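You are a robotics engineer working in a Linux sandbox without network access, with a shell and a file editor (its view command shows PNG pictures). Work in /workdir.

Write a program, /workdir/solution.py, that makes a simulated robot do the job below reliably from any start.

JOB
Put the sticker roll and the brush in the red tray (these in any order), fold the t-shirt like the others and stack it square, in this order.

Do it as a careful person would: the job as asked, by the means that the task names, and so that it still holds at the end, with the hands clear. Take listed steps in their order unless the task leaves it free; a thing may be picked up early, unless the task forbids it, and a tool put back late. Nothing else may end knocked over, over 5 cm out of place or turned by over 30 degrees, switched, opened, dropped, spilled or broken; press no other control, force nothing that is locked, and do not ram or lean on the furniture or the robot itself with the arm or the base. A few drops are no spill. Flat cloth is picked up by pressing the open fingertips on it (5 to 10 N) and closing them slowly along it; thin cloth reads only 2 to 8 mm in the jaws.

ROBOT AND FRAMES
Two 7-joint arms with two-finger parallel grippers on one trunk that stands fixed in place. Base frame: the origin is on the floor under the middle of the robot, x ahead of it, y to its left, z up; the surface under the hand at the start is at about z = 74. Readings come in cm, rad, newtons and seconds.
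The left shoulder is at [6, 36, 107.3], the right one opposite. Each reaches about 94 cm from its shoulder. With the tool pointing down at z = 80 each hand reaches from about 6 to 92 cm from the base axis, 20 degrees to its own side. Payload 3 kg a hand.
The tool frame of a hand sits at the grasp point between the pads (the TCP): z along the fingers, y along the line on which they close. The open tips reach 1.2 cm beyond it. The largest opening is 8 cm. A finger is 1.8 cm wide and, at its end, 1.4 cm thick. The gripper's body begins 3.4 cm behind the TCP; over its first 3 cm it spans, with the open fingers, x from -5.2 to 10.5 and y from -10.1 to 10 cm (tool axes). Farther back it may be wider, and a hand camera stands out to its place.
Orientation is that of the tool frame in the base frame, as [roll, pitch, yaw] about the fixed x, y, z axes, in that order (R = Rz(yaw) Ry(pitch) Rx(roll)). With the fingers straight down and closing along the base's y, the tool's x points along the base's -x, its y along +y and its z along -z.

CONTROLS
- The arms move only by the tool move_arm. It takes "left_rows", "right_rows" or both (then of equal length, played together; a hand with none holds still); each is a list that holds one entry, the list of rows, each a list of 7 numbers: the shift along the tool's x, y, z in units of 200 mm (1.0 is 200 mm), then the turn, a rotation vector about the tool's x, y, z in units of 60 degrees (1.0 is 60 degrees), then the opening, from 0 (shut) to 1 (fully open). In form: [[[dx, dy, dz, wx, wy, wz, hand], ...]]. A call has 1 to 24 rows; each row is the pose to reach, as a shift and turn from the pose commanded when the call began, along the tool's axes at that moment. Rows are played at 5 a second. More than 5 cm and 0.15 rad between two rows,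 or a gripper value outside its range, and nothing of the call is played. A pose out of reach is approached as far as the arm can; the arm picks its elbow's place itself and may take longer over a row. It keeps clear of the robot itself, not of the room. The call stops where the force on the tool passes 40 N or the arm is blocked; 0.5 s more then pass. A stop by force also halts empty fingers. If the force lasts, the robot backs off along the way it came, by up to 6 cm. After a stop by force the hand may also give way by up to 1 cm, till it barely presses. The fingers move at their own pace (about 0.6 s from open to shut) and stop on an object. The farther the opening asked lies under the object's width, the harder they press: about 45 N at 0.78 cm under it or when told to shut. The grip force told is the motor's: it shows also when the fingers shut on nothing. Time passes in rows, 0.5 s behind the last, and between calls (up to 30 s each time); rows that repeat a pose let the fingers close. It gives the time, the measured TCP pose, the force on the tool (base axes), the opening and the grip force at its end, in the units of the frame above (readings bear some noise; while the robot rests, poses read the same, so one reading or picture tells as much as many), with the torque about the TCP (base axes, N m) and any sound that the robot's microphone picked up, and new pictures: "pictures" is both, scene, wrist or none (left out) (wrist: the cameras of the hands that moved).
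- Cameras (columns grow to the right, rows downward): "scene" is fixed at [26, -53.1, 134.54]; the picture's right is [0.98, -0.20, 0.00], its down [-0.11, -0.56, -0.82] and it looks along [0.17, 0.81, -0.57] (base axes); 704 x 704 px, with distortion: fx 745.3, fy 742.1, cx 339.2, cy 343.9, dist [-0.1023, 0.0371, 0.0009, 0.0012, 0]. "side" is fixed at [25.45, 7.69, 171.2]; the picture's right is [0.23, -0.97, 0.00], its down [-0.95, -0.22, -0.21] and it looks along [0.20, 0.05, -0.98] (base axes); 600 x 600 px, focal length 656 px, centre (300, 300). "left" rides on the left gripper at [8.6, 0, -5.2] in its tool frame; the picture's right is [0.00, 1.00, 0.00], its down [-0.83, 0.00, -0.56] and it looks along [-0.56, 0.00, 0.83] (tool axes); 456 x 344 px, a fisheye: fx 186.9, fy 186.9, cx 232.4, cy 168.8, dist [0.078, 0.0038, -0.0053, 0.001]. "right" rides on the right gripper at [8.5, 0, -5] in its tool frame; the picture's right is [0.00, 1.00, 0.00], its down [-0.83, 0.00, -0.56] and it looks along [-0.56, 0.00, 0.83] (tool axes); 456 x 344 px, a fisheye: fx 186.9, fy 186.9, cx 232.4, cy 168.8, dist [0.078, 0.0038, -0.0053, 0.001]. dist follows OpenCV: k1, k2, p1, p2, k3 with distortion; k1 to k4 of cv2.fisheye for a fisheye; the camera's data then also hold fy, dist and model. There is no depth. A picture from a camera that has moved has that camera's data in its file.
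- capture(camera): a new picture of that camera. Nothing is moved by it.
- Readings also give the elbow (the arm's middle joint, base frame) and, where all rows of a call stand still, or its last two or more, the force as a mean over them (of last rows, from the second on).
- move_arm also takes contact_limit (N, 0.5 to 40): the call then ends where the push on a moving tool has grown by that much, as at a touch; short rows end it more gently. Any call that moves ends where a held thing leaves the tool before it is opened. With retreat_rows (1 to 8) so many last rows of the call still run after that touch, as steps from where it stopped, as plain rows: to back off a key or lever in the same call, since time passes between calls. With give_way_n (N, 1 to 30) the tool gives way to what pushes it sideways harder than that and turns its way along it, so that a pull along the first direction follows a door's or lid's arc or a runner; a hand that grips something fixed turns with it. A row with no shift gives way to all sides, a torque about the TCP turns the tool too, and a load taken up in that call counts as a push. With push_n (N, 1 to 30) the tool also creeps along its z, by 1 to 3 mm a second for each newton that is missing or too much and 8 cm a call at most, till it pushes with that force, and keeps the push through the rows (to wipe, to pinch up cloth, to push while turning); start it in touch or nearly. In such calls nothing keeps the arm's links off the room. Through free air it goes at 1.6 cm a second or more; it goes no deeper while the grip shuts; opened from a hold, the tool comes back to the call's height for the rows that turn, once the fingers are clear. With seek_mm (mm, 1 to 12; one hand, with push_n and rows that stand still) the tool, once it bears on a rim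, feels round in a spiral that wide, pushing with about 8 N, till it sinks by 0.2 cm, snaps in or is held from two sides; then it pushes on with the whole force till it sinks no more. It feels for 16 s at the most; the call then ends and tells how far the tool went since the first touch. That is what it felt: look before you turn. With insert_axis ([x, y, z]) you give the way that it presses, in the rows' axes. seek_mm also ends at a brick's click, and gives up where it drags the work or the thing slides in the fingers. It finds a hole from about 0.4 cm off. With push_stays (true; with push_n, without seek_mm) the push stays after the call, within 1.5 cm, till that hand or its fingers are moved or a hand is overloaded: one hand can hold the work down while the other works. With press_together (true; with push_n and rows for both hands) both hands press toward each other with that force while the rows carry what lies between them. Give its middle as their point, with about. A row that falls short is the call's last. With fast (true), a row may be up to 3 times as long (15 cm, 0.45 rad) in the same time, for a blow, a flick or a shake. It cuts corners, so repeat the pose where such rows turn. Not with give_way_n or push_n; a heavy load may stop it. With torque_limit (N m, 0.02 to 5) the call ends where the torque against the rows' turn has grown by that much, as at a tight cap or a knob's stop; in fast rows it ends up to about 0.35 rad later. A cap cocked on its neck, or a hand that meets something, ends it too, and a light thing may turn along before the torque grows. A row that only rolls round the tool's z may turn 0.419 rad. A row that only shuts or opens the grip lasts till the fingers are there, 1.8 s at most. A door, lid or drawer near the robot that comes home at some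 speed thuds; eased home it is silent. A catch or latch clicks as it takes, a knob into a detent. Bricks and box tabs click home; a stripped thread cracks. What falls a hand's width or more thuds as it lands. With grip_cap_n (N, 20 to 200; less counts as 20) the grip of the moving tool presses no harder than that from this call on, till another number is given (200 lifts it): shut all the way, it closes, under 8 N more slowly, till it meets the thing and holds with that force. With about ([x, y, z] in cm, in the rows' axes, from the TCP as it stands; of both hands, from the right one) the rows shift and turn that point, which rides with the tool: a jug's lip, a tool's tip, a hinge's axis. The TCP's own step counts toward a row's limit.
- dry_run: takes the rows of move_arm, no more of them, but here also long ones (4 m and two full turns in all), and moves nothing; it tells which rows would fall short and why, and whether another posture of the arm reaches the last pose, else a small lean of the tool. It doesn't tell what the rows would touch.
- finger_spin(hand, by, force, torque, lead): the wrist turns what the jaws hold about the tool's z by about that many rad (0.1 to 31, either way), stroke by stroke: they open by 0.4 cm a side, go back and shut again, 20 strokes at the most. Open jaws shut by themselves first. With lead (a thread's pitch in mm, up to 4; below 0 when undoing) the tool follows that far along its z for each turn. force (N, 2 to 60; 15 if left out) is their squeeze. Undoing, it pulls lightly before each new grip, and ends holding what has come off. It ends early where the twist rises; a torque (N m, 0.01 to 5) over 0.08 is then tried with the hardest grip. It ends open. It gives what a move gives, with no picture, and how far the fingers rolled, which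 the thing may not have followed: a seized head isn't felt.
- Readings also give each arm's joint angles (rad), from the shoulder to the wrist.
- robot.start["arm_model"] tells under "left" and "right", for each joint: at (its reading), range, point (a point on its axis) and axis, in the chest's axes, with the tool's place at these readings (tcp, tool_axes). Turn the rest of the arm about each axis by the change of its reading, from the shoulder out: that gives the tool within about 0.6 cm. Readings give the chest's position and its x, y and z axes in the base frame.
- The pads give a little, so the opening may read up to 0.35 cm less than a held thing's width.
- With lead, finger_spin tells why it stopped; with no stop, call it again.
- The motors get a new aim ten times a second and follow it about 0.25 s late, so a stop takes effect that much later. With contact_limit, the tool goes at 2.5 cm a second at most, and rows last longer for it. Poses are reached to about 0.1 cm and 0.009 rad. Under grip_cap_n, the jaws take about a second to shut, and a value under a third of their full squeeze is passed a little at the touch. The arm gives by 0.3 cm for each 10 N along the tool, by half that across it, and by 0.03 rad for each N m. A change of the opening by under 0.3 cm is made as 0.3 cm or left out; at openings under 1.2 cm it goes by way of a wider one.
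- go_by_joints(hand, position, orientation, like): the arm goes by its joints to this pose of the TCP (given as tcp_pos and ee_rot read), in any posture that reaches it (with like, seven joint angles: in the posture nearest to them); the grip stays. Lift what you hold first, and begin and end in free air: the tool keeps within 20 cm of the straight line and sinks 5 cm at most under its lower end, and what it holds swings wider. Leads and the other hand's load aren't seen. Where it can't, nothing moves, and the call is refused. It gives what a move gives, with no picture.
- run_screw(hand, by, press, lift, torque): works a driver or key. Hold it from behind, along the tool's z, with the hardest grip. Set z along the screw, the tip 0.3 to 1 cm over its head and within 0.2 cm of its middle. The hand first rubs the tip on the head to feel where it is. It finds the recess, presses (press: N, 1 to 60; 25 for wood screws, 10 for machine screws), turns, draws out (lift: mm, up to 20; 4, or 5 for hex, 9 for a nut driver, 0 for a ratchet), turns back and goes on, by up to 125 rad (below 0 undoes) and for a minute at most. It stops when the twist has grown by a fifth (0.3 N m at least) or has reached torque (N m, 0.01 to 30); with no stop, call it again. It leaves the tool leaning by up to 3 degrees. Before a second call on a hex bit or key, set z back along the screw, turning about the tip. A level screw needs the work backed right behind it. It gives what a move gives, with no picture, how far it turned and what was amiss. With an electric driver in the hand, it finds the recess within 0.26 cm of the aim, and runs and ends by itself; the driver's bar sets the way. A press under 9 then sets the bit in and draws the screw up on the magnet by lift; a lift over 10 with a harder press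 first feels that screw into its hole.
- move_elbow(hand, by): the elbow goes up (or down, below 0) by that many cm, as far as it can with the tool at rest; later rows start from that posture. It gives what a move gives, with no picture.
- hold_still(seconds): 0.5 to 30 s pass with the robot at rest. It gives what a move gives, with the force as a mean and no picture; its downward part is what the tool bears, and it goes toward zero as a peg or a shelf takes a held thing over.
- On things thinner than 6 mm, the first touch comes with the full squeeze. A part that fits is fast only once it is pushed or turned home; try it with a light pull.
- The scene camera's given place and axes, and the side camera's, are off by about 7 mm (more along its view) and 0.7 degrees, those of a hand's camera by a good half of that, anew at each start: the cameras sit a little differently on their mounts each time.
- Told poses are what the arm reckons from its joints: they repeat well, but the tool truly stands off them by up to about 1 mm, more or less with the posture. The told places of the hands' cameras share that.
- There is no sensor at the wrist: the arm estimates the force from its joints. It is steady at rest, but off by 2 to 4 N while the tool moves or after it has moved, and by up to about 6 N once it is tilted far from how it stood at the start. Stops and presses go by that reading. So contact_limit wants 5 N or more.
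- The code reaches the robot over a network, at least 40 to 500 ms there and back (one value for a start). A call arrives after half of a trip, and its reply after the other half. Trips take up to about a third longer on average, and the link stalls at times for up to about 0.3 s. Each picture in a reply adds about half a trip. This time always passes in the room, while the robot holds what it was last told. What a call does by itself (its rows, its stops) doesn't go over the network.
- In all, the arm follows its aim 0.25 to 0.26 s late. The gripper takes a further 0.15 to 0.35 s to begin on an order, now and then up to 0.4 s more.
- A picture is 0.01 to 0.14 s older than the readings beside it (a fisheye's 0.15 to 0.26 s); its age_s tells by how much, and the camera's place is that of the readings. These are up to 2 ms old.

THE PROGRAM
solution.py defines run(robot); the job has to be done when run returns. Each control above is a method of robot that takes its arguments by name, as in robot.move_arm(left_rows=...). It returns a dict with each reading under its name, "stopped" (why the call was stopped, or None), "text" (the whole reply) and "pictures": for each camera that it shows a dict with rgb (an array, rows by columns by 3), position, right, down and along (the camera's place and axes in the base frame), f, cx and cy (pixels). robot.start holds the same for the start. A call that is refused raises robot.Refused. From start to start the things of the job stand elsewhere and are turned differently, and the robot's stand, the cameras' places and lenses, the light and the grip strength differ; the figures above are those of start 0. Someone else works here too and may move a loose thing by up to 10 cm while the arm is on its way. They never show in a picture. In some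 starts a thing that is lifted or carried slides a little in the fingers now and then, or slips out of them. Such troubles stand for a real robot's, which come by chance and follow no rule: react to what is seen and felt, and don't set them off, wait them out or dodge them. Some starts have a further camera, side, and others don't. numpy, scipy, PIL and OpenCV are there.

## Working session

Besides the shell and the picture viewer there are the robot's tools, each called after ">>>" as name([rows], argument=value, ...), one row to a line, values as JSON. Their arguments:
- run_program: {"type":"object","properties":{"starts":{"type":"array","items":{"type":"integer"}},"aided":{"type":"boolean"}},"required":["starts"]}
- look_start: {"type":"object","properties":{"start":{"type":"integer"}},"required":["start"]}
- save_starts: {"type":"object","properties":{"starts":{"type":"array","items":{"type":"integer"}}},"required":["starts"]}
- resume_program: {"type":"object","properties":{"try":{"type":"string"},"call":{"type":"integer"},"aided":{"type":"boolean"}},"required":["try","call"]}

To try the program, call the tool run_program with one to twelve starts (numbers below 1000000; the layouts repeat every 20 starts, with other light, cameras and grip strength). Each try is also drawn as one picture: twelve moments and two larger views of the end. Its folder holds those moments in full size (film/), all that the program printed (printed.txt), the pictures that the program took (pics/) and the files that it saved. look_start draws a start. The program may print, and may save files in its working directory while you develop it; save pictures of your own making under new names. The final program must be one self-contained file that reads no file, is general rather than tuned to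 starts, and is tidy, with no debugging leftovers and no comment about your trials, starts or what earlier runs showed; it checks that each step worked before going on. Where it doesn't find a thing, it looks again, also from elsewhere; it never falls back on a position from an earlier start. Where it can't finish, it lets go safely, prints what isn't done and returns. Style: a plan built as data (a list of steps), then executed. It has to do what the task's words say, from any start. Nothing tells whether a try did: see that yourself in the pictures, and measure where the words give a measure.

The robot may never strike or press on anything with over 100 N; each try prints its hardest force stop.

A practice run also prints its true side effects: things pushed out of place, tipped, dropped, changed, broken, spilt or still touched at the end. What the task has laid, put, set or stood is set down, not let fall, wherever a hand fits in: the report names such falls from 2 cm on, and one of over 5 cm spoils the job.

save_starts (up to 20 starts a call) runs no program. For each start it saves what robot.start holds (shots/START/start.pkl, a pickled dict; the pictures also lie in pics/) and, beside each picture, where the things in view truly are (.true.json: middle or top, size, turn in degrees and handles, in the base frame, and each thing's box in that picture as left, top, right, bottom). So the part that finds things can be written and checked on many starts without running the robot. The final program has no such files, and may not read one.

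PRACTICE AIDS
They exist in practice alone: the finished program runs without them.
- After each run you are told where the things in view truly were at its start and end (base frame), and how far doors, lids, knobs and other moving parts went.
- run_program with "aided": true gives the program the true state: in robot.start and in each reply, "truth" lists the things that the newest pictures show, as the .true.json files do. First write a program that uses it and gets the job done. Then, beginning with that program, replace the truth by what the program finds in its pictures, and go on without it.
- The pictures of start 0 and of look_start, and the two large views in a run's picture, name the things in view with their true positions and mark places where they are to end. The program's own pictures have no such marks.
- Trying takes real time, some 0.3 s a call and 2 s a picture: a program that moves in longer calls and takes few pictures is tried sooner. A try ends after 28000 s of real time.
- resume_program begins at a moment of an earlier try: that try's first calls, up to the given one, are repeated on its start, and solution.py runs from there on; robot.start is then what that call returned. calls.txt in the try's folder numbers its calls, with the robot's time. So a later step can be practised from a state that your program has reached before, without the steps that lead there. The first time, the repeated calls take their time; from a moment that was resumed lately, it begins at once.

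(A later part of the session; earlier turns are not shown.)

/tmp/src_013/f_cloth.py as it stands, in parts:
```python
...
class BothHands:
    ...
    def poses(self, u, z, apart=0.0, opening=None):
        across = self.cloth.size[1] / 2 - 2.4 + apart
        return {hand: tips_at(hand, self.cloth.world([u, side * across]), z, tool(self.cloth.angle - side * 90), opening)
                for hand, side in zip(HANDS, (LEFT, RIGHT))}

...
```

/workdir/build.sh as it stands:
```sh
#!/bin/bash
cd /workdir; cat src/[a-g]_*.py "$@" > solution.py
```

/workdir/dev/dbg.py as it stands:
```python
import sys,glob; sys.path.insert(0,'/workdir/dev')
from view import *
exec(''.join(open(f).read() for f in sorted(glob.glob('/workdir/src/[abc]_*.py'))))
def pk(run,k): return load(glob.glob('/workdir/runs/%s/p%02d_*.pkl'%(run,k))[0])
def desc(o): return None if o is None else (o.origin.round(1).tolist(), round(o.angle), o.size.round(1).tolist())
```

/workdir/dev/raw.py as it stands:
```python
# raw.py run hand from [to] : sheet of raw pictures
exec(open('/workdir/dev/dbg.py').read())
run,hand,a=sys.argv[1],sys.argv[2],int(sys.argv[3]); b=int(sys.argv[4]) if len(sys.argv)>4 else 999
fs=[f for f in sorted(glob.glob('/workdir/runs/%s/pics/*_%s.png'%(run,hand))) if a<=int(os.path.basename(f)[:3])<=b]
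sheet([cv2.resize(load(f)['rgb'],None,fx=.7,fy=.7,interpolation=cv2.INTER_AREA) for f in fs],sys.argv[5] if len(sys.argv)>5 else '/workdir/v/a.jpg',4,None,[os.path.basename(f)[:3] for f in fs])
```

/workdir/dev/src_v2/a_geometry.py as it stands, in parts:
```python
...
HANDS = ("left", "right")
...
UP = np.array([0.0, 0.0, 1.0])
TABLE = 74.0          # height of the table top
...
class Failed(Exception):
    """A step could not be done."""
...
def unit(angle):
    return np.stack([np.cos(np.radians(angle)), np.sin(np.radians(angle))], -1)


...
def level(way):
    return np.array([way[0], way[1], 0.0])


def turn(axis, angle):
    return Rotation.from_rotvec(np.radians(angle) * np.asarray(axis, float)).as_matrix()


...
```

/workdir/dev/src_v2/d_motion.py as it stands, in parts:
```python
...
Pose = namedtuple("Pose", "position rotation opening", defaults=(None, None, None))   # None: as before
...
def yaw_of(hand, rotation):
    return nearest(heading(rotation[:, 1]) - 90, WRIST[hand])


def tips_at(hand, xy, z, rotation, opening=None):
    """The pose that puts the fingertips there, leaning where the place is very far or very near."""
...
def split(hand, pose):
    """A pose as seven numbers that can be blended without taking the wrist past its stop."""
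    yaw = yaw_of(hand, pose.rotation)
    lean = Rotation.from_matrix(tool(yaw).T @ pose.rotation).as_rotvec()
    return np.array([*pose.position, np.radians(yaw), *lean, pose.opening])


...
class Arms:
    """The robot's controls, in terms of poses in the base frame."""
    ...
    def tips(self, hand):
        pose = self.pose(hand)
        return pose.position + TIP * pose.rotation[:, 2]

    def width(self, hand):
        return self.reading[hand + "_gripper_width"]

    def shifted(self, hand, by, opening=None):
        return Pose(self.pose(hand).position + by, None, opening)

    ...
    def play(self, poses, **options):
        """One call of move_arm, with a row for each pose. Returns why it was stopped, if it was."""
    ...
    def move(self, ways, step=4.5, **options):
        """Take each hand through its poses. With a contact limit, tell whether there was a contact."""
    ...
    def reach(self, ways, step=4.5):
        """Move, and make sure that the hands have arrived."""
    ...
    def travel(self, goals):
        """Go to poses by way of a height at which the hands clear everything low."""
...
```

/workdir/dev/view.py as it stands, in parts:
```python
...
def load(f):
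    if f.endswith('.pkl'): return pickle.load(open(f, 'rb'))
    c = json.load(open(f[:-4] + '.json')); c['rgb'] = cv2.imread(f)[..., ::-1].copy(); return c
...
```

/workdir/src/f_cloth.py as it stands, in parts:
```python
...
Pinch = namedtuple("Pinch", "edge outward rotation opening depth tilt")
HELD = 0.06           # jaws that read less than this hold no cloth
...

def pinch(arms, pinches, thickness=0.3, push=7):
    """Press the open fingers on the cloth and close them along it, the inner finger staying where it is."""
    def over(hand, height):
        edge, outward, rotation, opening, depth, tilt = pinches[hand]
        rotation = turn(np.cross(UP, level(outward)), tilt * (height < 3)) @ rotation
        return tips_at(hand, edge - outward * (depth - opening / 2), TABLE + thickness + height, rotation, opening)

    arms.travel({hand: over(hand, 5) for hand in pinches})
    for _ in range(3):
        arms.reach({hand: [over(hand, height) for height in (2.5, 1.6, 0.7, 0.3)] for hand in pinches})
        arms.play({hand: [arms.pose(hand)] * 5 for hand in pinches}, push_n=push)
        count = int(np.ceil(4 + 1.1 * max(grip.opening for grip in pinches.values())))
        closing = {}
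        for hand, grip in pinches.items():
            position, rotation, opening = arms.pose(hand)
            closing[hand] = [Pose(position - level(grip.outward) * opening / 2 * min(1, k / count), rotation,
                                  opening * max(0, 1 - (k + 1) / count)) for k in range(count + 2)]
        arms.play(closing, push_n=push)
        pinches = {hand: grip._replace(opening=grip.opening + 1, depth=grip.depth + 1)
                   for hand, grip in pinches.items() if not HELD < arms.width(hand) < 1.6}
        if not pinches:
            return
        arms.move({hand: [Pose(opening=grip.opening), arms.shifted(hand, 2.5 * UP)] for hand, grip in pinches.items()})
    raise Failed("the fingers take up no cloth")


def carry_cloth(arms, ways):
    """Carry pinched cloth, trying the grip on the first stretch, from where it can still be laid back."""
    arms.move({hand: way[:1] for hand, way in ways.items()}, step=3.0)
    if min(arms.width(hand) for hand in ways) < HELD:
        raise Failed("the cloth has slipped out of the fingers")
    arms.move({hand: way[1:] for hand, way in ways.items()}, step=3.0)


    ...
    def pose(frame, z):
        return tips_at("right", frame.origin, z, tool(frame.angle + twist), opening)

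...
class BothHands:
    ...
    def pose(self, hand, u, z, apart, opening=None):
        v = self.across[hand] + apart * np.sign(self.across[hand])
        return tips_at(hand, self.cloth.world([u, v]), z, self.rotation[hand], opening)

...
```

View /workdir/v/a.jpg

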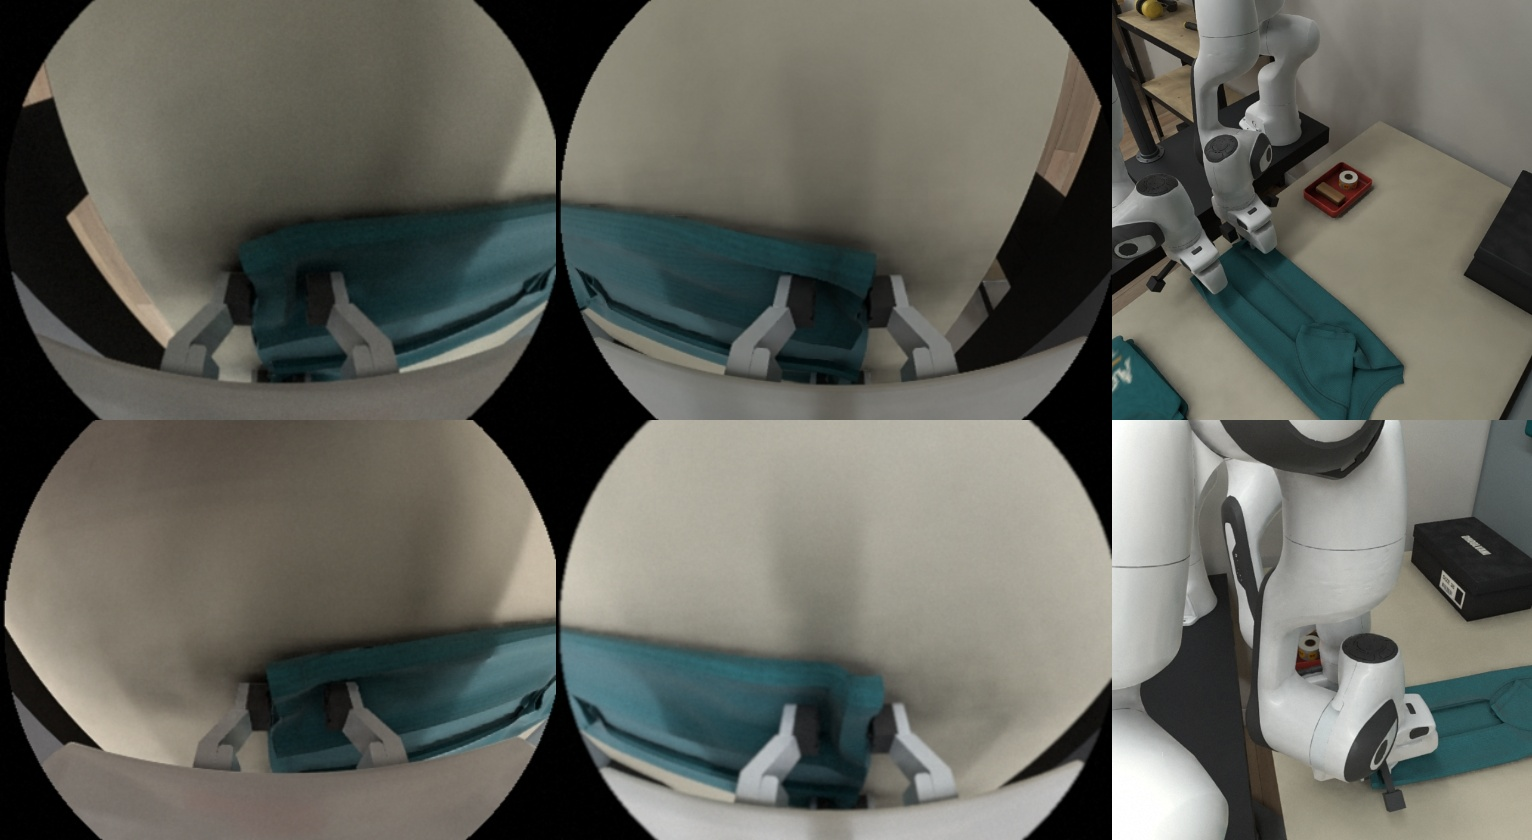

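>>> resume_program(try="048_start332", call=84)

```text
start 332: the program ran to its end; ended at 173 s after 3 calls; force stops 0; side effects: merch tee is still touched; picture: runs/051_start332/film.png
truly, at the start (base frame, cm): sticker roll middle [51.2, 10.7, 75.5], turned 172.0 degrees; red tray top [33.0, 13.0, 74.4], turned 90.0 degrees; brush middle [46.0, 20.5, 75.2], turned -118.0 degrees; teal t-shirt middle [50.9, -23.0, 74.2], its own corners (two of the hem, then the upper outer ends) [[24.9, -41.2, 74.2], [24.9, -4.8, 74.3], [63.6, 4.5, 74.3], [63.6, -50.5, 74.3]], the middle of its top edge [73.3, -23.0, 74.2], 100% lying open; box lid middle [81.0, 29.0, 84.2], turned -86.0 degrees; shoe box middle [81.0, 29.0, 79.8], turned -86.0 degrees; red tray middle [33.0, 13.0, 75.5], turned -90.0 degrees
truly, at the end (base frame, cm): teal t-shirt middle [61.4, -15.4, 75.0], its own corners (two of the hem, then the upper outer ends) [[42.3, -18.8, 81.0], [42.6, -11.7, 80.5], [72.9, -21.1, 75.1], [72.8, -9.8, 75.8]], the middle of its top edge [83.0, -15.6, 74.2], 47% lying open; red tray middle [33.0, 13.0, 75.5], turned -90.0 degrees
pushed 168.2  ('l', [37.06, -7.84, 74.35], 4.22, [-3.2, 0.9, 6.9]) ('r', [37.12, -22.28, 74.37], 4.18, [-0.1, -0.8, 7.3])
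closed 171.5  ('l', [39.25, -8.0, 74.31], 0.66, [-4.3, 0.3, 7.6]) ('r', [39.17, -22.21, 74.39], 0.73, [-1.5, 0.4, 4.6])
lifted 172.8  ('l', [42.24, -7.88, 78.0], 0.64, [0.6, 0.0, -1.5]) ('r', [42.22, -22.31, 78.19], 0.66, [1.4, 2.0, -1.0])
```

```bash
cd /workdir && python3 - <<'EOF'
import pickle,glob
f=sorted(glob.glob('shots/*/start.pkl'))[0]
s=pickle.load(open(f,'rb'))
for h in ('left','right'):
    m=s['arm_model'][h]
    js=m['joints'] if isinstance(m,dict) and 'joints' in m else m
    print(h,[j['range'] for j in js] if isinstance(js,list) else js)
EOF
python3 - <<'EOF'
# force stops in earlier hooked runs
import pickle,glob,numpy as np
for f in sorted(glob.glob('/workdir/runs/*/log.pickle')):
    try: L=pickle.load(open(f,'rb'))
    except Exception as e: continue
    for n,r in L:
        s=r.get('stopped') or ''
        if 'passed its limit at 4' in s or 'passed its limit at 5' in s:
            h='left' if 'left hand' in s else 'right'
            print(f.split('/')[3],n,round(r['time_s']),s[11:34],np.round(r[h+'_tcp_pos'],1),np.round(r[h+'_joint angles'],2),r[h+'_gripper_width'])
EOF
```

```text
left {'at': [-0.06458, -0.56741, 0.05986, 2.82708, 0.04119, 0.87825, -0.04119], 'range': [[-2.86234, 2.86234], [-1.72788, 1.72788], [-2.86234, 2.86234], [0.10472, 3.03687], [-2.86234, 2.86234], [-0.57596, 3.12414], [-3.64774, 2.07694]], 'point': [[6.0, 36.0, 0.0], [6.0, 36.0, 0.0], [-10.95, 34.9, 26.65], [-3.99, 34.86, 31.07], [30.88, 35.93, 13.01], [30.88, 35.93, 13.01], [39.7, 36.29, 2.34]], 'axis': [[0.0, 0.0, -1.0], [-0.0646, 0.9979, 0.0], [0.5363, 0.0347, -0.8433], [-0.0141, 0.9994, 0.0322], [-0.7711, -0.0314, 0.636], [-0.0403, 0.9992, 0.0004], [-0.0032, -0.0005, 1.0]], 'slides': [False, False, False, False, False, False, False], 'tcp': [39.74, 36.3, -7.66], 'tool_axes':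 [[-1.0, 0.0008, -0.0032], [0.0008, 1.0, 0.0005], [0.0032, 0.0005, -1.0]]}
right {'at': [0.36268, 0.08186, 0.09058, 2.18794, -0.00908, 0.87232, 0.45902], 'range': [[-2.86234, 2.86234], [-1.72788, 1.72788], [-2.86234, 2.86234], [0.10472, 3.03687], [-2.86234, 2.86234], [-0.57596, 3.12414], [-3.64774, 2.07694]], 'point': [[6.0, -36.0, 0.0], [6.0, -36.0, 0.0], [8.42, -35.08, 31.49], [15.81, -31.48, 30.82], [46.96, -16.17, 12.44], [46.96, -16.17, 12.44], [54.84, -12.27, 1.73]], 'axis': [[0.0, 0.0, 1.0], [-0.3547, 0.935, 0.0], [0.0765, 0.029, 0.9966], [-0.4377, 0.8991, 0.0074], [0.6863, 0.3394, -0.6433], [-0.4429, 0.8966, 0.0004], [-0.0005, 0.0003, -1.0]], 'slides': [False, False, False, False, False, False, False], 'tcp': [54.83, -12.26, -8.27], 'tool_axes': [[-1.0, 0.0002, 0.0005], [0.0002, 1.0, 0.0003], [-0.0005, 0.0003, -1.0]]}
013_start85 let_go 106 row 5 (left hand): the  [32.4 -5.8 77. ] [ 0.44  0.56  0.43  2.52 -0.26 -0.18  1.03] 3.2
016_start123 pinch 173 row 9 (left hand): the  [31.9 -7.  75.6] [ 0.88  0.52  0.08  2.32 -1.05  0.26  0.34] 0.48
017_start140 pinch 169 row 5 (right hand): the [ 31.  -16.5  75.6] [ 1.12  0.38 -0.56  2.89 -0.72 -0.21 -0.25] 1.8
```

>>> resume_program(try="048_start326", call=85)

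```text
start 326: the program ran to its end; ended at 181 s after 5 calls; force stops 1, the hardest at 40 N; side effects: merch tee is still touched; picture: runs/052_start326/film.png
truly, at the start (base frame, cm): sticker roll middle [53.6, 15.4, 75.5], turned 80.0 degrees; red tray top [38.0, 28.0, 74.4], turned 90.0 degrees; brush middle [62.7, 35.1, 75.2], turned -139.0 degrees; teal t-shirt middle [55.9, -8.0, 74.2], its own corners (two of the hem, then the upper outer ends) [[29.9, -26.2, 74.2], [29.9, 10.2, 74.3], [68.6, 19.5, 74.3], [68.6, -35.4, 74.3]], the middle of its top edge [78.3, -8.0, 74.2], 100% lying open; red tray middle [38.0, 28.0, 75.5], turned -90.0 degrees; box lid middle [86.0, 44.0, 84.2], turned -86.0 degrees; shoe box middle [86.0, 44.0, 79.8], turned -86.0 degrees; folded teal t-shirt middle [44.1, -44.3, 77.1], turned -89.0 degrees; folded teal t-shirt middle [45.0, -43.9, 75.0], turned -91.0 degrees
truly, at the end (base frame, cm): sticker roll middle [38.2, 32.2, 75.9], turned 60.0 degrees; red tray top [38.0, 28.0, 74.4], turned 90.0 degrees; brush middle [37.9, 24.9, 75.6], turned -180.0 degrees; teal t-shirt middle [57.0, -8.1, 75.0], its own corners (two of the hem, then the upper outer ends) [[38.0, -10.7, 80.3], [36.7, -3.7, 80.5], [68.6, -13.6, 74.7], [68.2, -2.7, 77.1]], the middle of its top edge [78.9, -8.1, 74.2], 48% lying open; red tray middle [38.0, 28.0, 75.5], turned -90.0 degrees; folded teal t-shirt middle [45.0, -43.9, 75.0], turned -91.0 degrees; folded teal t-shirt middle [44.1, -44.3, 77.1], turned -89.0 degrees
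pushed 172.5  ('l', [32.74, -0.66, 74.33], 4.14, [-0.9, 1.0, 8.5]) ('r', [32.64, -14.94, 74.36], 4.14, [-1.0, -0.9, 6.1])
closed 174.1 row 4 (right hand): the force ('l', [33.02, -0.77, 74.32], 2.29, [-1.0, -1.2, 1.9]) ('r', [32.91, -14.89, 74.33], 2.26, [-1.0, -0.5, 2.2])
pushed 176.2  ('l', [32.98, -0.79, 74.29], 2.29, [0.2, -0.5, 6.9]) ('r', [32.88, -14.86, 74.29], 2.26, [-0.7, -1.1, 7.3])
closed 179.2  ('l', [34.07, -0.8, 74.32], 0.63, [-4.0, -1.2, 8.3]) ('r', [33.92, -14.84, 74.31], 0.41, [-1.1, -0.6, 11.7])
lifted 180.3  ('l', [37.12, -0.73, 77.99], 0.63, [-1.9, -0.3, -1.1]) ('r', [36.97, -14.92, 78.11], 0.41, [-0.7, 0.7, -0.4])
```

```bash
cd /workdir && python3 dev/raw.py 048_start327 left 14 116 v/a.jpg
```

```text
(no output)
```

View /workdir/v/a.jpg

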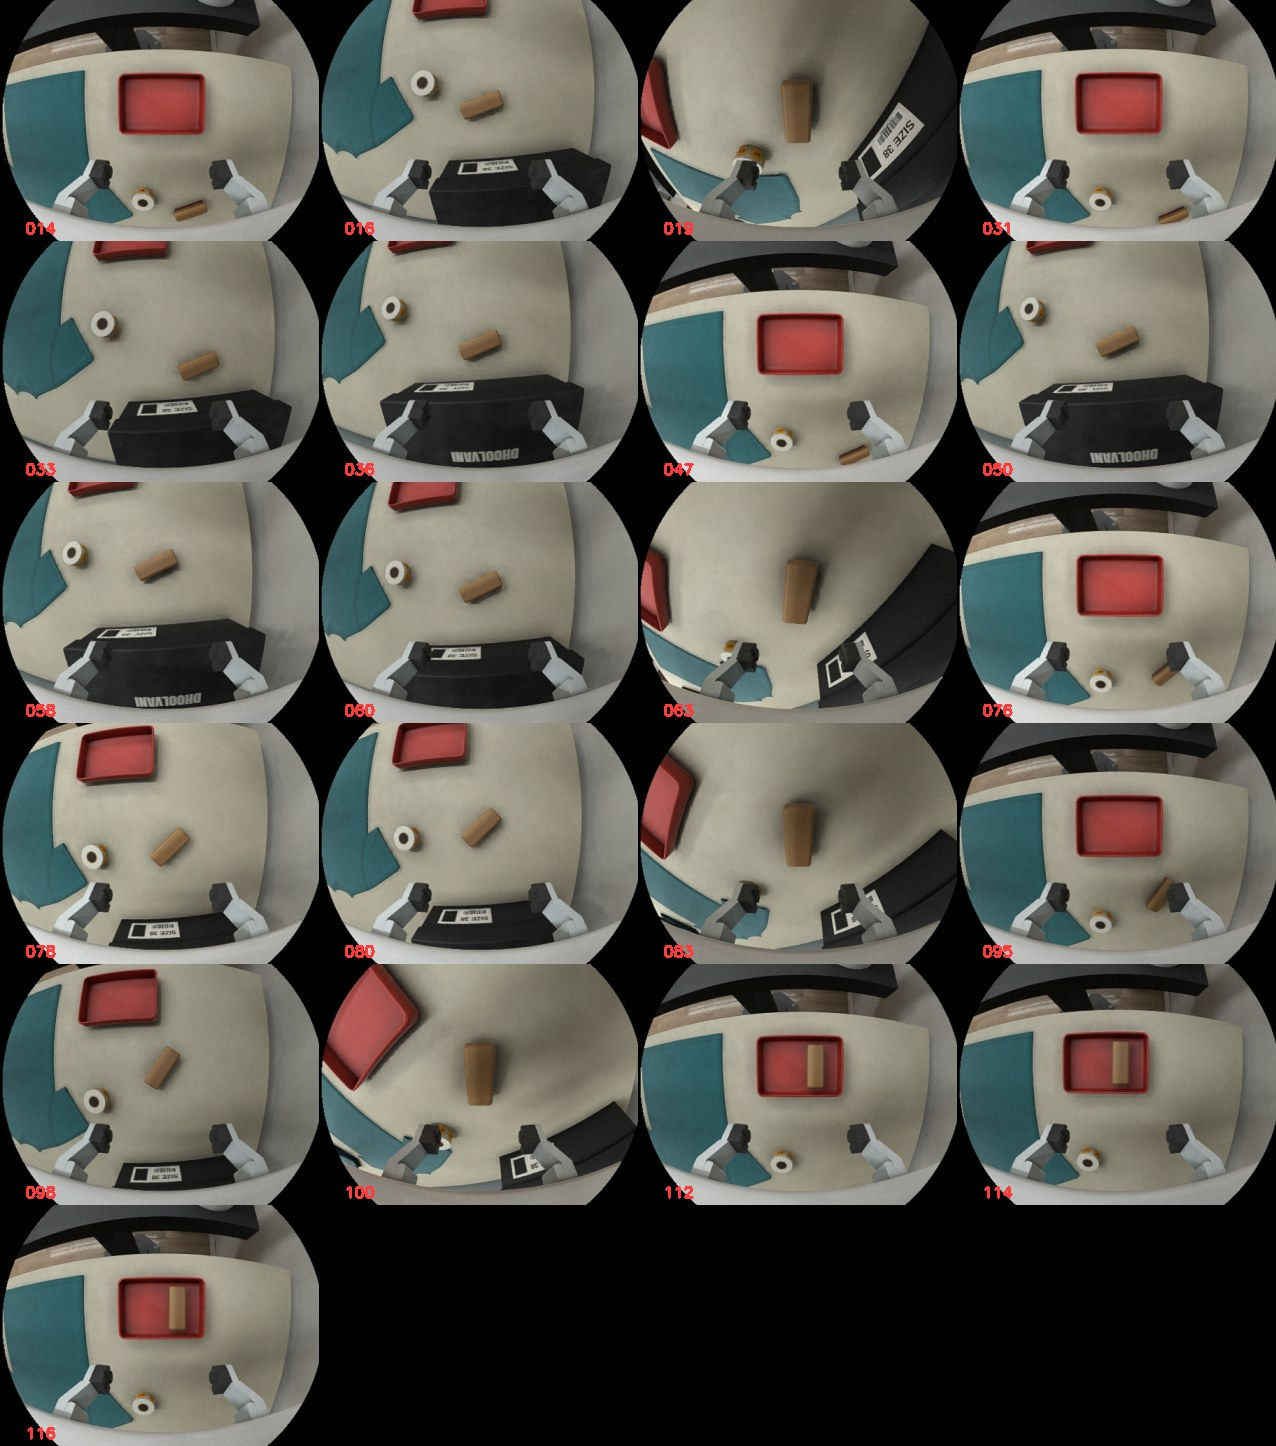

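```bash
cd /workdir && cat > dev/probe2.py <<'EOF'

def show(arms, tag):
    r = arms.reading
    print(tag, r["time_s"], (r["stopped"] or "")[11:70], *[(h[0], np.round(arms.tips(h), 2).tolist(), np.degrees(r[h + "_ee_rot"]).round().tolist(), r[h + "_gripper_width"], r[h + "_contact_force"], r[h + "_joint angles"]) for h in ["left"]])

def run(robot):
    arms = Arms(robot)
    arms.opening["left"] = 0.0
    show(arms, "start")
    rot = arms.pose("left").rotation
    toward = yaw_of("left", rot)
    print(toward)
    hit = arms.move({"left": arms.shifted("left", UP * (TABLE + 1.5 - arms.tips("left")[2]))}, step=0.4, contact_limit=5, pictures="both")
    show(arms, "touched")
    try:
        arms.move({"left": arms.shifted("left", -5 * level(unit(toward)))}, step=0.5, push_n=5, pictures="both")
    except Failed as e:
        print(e)
    show(arms, "drawn")
EOF
./build.sh dev/probe2.py; python3 -c "import solution"
```

```text
(no output)
```

>>> resume_program(try="048_start327", call=30)

```text
start 327: the program ran to its end; ended at 57 s after 2 calls; force stops 0; side effects: merch brush is still touched; picture: runs/053_start327/film.png
truly, at the start (base frame, cm): sticker roll middle [60.5, 18.6, 75.5], turned -51.0 degrees; red tray top [38.0, 23.0, 74.4], turned 90.0 degrees; brush middle [65.0, 30.4, 75.2], turned 111.0 degrees; teal t-shirt middle [55.9, -13.0, 74.2], its own corners (two of the hem, then the upper outer ends) [[29.9, -31.2, 74.2], [29.9, 5.2, 74.3], [68.6, 14.5, 74.3], [68.6, -40.5, 74.3]], the middle of its top edge [78.3, -13.0, 74.2], 100% lying open; red tray middle [38.0, 23.0, 75.5], turned -90.0 degrees; box lid middle [86.0, 39.0, 84.2], turned -86.0 degrees
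truly, at the end (base frame, cm): sticker roll middle [60.5, 18.6, 75.5], turned -51.0 degrees; red tray top [38.0, 23.0, 74.4], turned 90.0 degrees; brush middle [65.4, 37.5, 75.5], turned 112.0 degrees; teal t-shirt middle [55.9, -13.0, 74.2], its own corners (two of the hem, then the upper outer ends) [[29.9, -31.2, 74.2], [29.9, 5.2, 74.3], [68.6, 14.5, 74.3], [68.6, -40.5, 74.3]], the middle of its top edge [78.3, -13.0, 74.2], 100% lying open; shoe box middle [86.0, 39.0, 79.8], turned -86.0 degrees; box lid middle [86.0, 39.0, 84.2], turned -86.0 degrees; red tray middle [38.0, 23.0, 75.5], turned -90.0 degrees; folded teal t-shirt middle [52.3, -56.1, 77.1], turned -64.0 degrees; folded teal t-shirt middle [53.0, -55.2, 75.0], turned -66.0 degrees
start 50.1  ('l', [69.13, 38.2, 83.06], [180.0, 12.0, -169.0], 0.0, [0.6, -1.7, -2.5], [-0.087, 0.513, 0.047, 2.066, -0.164, 0.358, 0.297])
11.24974522826949
touched 54.2 row 18 (left hand): the force on the tool changed by as muc ('l', [69.17, 38.17, 76.61], [180.0, 12.0, -169.0], 0.0, [0.6, 0.8, -0.3], [-0.063, 0.661, 0.019, 2.026, -0.18, 0.251, 0.314])
drawn 57.0  ('l', [64.7, 37.28, 76.63], [180.0, 13.0, -169.0], 0.0, [5.2, 2.3, 9.4], [-0.016, 0.581, -0.023, 2.199, -0.199, 0.147, 0.356])
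```

```bash
cd /workdir && cp -r src dev/src_v3 && python3 - <<'EOF'
p='src/f_cloth.py'
s=open(p).read()
old=s[s.index('def pinch(arms, pinches, thickness=0.3, push=7):'):s.index('def carry_cloth(')]
new='''def gather(arms, pinches, push):
    """Press the open fingers on the cloth and close them along it, the inner finger staying where it is."""
    for _ in range(3):
        arms.play({hand: [arms.pose(hand)] * 5 for hand in pinches}, push_n=push)
        count = int(np.ceil(4 + 1.1 * max(arms.opening[hand] for hand in pinches)))
        closing = {}
        for hand, grip in pinches.items():
            position, rotation, opening = arms.pose(hand)
            closing[hand] = [Pose(position - level(grip.outward) * opening / 2 * min(1, k / count), rotation,
                                  opening * max(0, 1 - (k + 1) / count)) for k in range(count + 2)]
        if not arms.play(closing, push_n=push):
            return
        # A stop halts the fingers part way: go on from there.
        arms.opening.update({hand: arms.width(hand) for hand in pinches if arms.width(hand) > 1.2})


def pinch(arms, pinches, thickness=0.3, push=7):
    """Take up an edge of the cloth with each of these hands. One that gets none takes a deeper bite."""
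    def over(hand, height):
        edge, outward, rotation, opening, depth, tilt = pinches[hand]
        rotation = turn(np.cross(UP, level(outward)), tilt * (height < 3)) @ rotation
        return tips_at(hand, edge - outward * (depth - opening / 2), TABLE + thickness + height, rotation, opening)

    arms.travel({hand: over(hand, 5) for hand in pinches})
    for _ in range(3):
        arms.reach({hand: [over(hand, height) for height in (2.5, 1.6, 0.7, 0.3)] for hand in pinches})
        gather(arms, pinches, push)
        pinches = {hand: grip._replace(opening=grip.opening + 1, depth=grip.depth + 1)
                   for hand, grip in pinches.items() if not HELD < arms.width(hand) < 1.6}
        if not pinches:
            return
        arms.move({hand: [Pose(opening=grip.opening), arms.shifted(hand, 2.5 * UP)] for hand, grip in pinches.items()})
    raise Failed("the fingers take up no cloth")


'''
s=s.replace(old,new)
s=s.rstrip('\n')+'\n\n\n'
open(p,'w').write(s)
EOF
head -c 200 src/g_plan.py; cat > dev/probe3.py <<'EOF'

_play = Arms.play
def _pl(self, poses, **o):
    r = _play(self, poses, **o)
    print(self.reading["time_s"], len(poses["right"]), (r or "")[11:40], *[(h[0], np.round(self.tips(h), 2).tolist(), self.width(h)) for h in HANDS])
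    return r
Arms.play = _pl
def run(robot):
    arms = Arms(robot)
    arms.opening = {h: 4.2 for h in HANDS}
    P = {}
    for hand in HANDS:
        rotation = arms.pose(hand).rotation
        outward = rotation[:2, 1] / np.linalg.norm(rotation[:2, 1]); outward = outward * -np.sign(outward[0])
        P[hand] = Pinch(None, outward, None, 4.2, 3.4, 6)
    gather(arms, P, 7)
    arms.move({h: arms.shifted(h, [3, 0, 4]) for h in HANDS}, step=3.0)
EOF
./build.sh dev/probe3.py; python3 -c "import solution"; python3 -c "
import numpy as np
for o in (3.0,4.0,4.2,5.2,6.2,4.5,5.5,6.5): print(o,int(np.ceil(4+1.1*o)),end='; ')"
```

```text
# ---------------------------------------------------------------- the plan

# Places and turns from which the hand cameras look: (x, y), z and yaw.
SURVEY = [{"left": ((58, 20), 120, 0), "right": ((53.0 8; 4.0 9; 4.2 9; 5.2 10; 6.2 11; 4.5 9; 5.5 11; 6.5 12; 
```

>>> resume_program(try="048_start326", call=85)

```text
start 326: the program ran to its end; ended at 180 s after 5 calls; force stops 1, the hardest at 40 N; side effects: merch tee is still touched; picture: runs/054_start326/film.png
truly, at the start (base frame, cm): sticker roll middle [53.6, 15.4, 75.5], turned 80.0 degrees; red tray top [38.0, 28.0, 74.4], turned 90.0 degrees; brush middle [62.7, 35.1, 75.2], turned -139.0 degrees; teal t-shirt middle [55.9, -8.0, 74.2], its own corners (two of the hem, then the upper outer ends) [[29.9, -26.2, 74.2], [29.9, 10.2, 74.3], [68.6, 19.5, 74.3], [68.6, -35.4, 74.3]], the middle of its top edge [78.3, -8.0, 74.2], 100% lying open; red tray middle [38.0, 28.0, 75.5], turned -90.0 degrees; box lid middle [86.0, 44.0, 84.2], turned -86.0 degrees; shoe box middle [86.0, 44.0, 79.8], turned -86.0 degrees; folded teal t-shirt middle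 [44.1, -44.3, 77.1], turned -89.0 degrees; folded teal t-shirt middle [45.0, -43.9, 75.0], turned -91.0 degrees
truly, at the end (base frame, cm): sticker roll middle [38.2, 32.2, 75.9], turned 60.0 degrees; red tray top [38.0, 28.0, 74.4], turned 90.0 degrees; brush middle [37.9, 24.9, 75.6], turned -180.0 degrees; teal t-shirt middle [57.0, -8.1, 75.0], its own corners (two of the hem, then the upper outer ends) [[37.7, -11.0, 80.4], [36.5, -3.7, 80.5], [68.6, -13.6, 74.7], [68.2, -2.7, 77.1]], the middle of its top edge [78.9, -8.1, 74.2], 48% lying open; red tray middle [38.0, 28.0, 75.5], turned -90.0 degrees; folded teal t-shirt middle [45.0, -43.9, 75.0], turned -91.0 degrees; folded teal t-shirt middle [44.1, -44.3, 77.1], turned -89.0 degrees
172.5 5  ('l', [32.74, -0.66, 74.33], 4.14) ('r', [32.64, -14.94, 74.36], 4.14)
174.1 11 row 4 (right hand): the force ('l', [33.02, -0.77, 74.32], 2.29) ('r', [32.91, -14.89, 74.33], 2.26)
175.9 5  ('l', [32.99, -0.79, 74.28], 2.29) ('r', [32.88, -14.87, 74.3], 2.26)
178.8 9  ('l', [34.04, -0.82, 74.31], 0.67) ('r', [33.93, -14.85, 74.35], 0.44)
180.0 2  ('l', [37.18, -0.75, 78.08], 0.63) ('r', [36.98, -14.92, 78.14], 0.44)
```

```bash
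cd /workdir && ./build.sh && python3 -c "import solution" && cp solution.py dev/final_v4.txt && md5sum solution.py && awk 'length>120' solution.py | wc -l && diff dev/final_v3.txt solution.py
```

```text
7a43b9a38939810db050a3e010d69432  solution.py
0
798c798
< def pinch(arms, pinches, thickness=0.3, push=7):
---
> def gather(arms, pinches, push):
799a800,815
>     for _ in range(3):
>         arms.play({hand: [arms.pose(hand)] * 5 for hand in pinches}, push_n=push)
>         count = int(np.ceil(4 + 1.1 * max(arms.opening[hand] for hand in pinches)))
>         closing = {}
>         for hand, grip in pinches.items():
>             position, rotation, opening = arms.pose(hand)
>             closing[hand] = [Pose(position - level(grip.outward) * opening / 2 * min(1, k / count), rotation,
>                                   opening * max(0, 1 - (k + 1) / count)) for k in range(count + 2)]
>         if not arms.play(closing, push_n=push):
>             return
>         # A stop halts the fingers part way: go on from there.
>         arms.opening.update({hand: arms.width(hand) for hand in pinches if arms.width(hand) > 1.2})
> 
> 
> def pinch(arms, pinches, thickness=0.3, push=7):
>     """Take up an edge of the cloth with each of these hands. One that gets none takes a deeper bite."""
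808,815c824
<         arms.play({hand: [arms.pose(hand)] * 5 for hand in pinches}, push_n=push)
<         count = int(np.ceil(4 + 1.1 * max(grip.opening for grip in pinches.values())))
<         closing = {}
<         for hand, grip in pinches.items():
<             position, rotation, opening = arms.pose(hand)
<             closing[hand] = [Pose(position - level(grip.outward) * opening / 2 * min(1, k / count), rotation,
<                                   opening * max(0, 1 - (k + 1) / count)) for k in range(count + 2)]
<         arms.play(closing, push_n=push)
---
>         gather(arms, pinches, push)
1167a1177,1178
> 
> 
```

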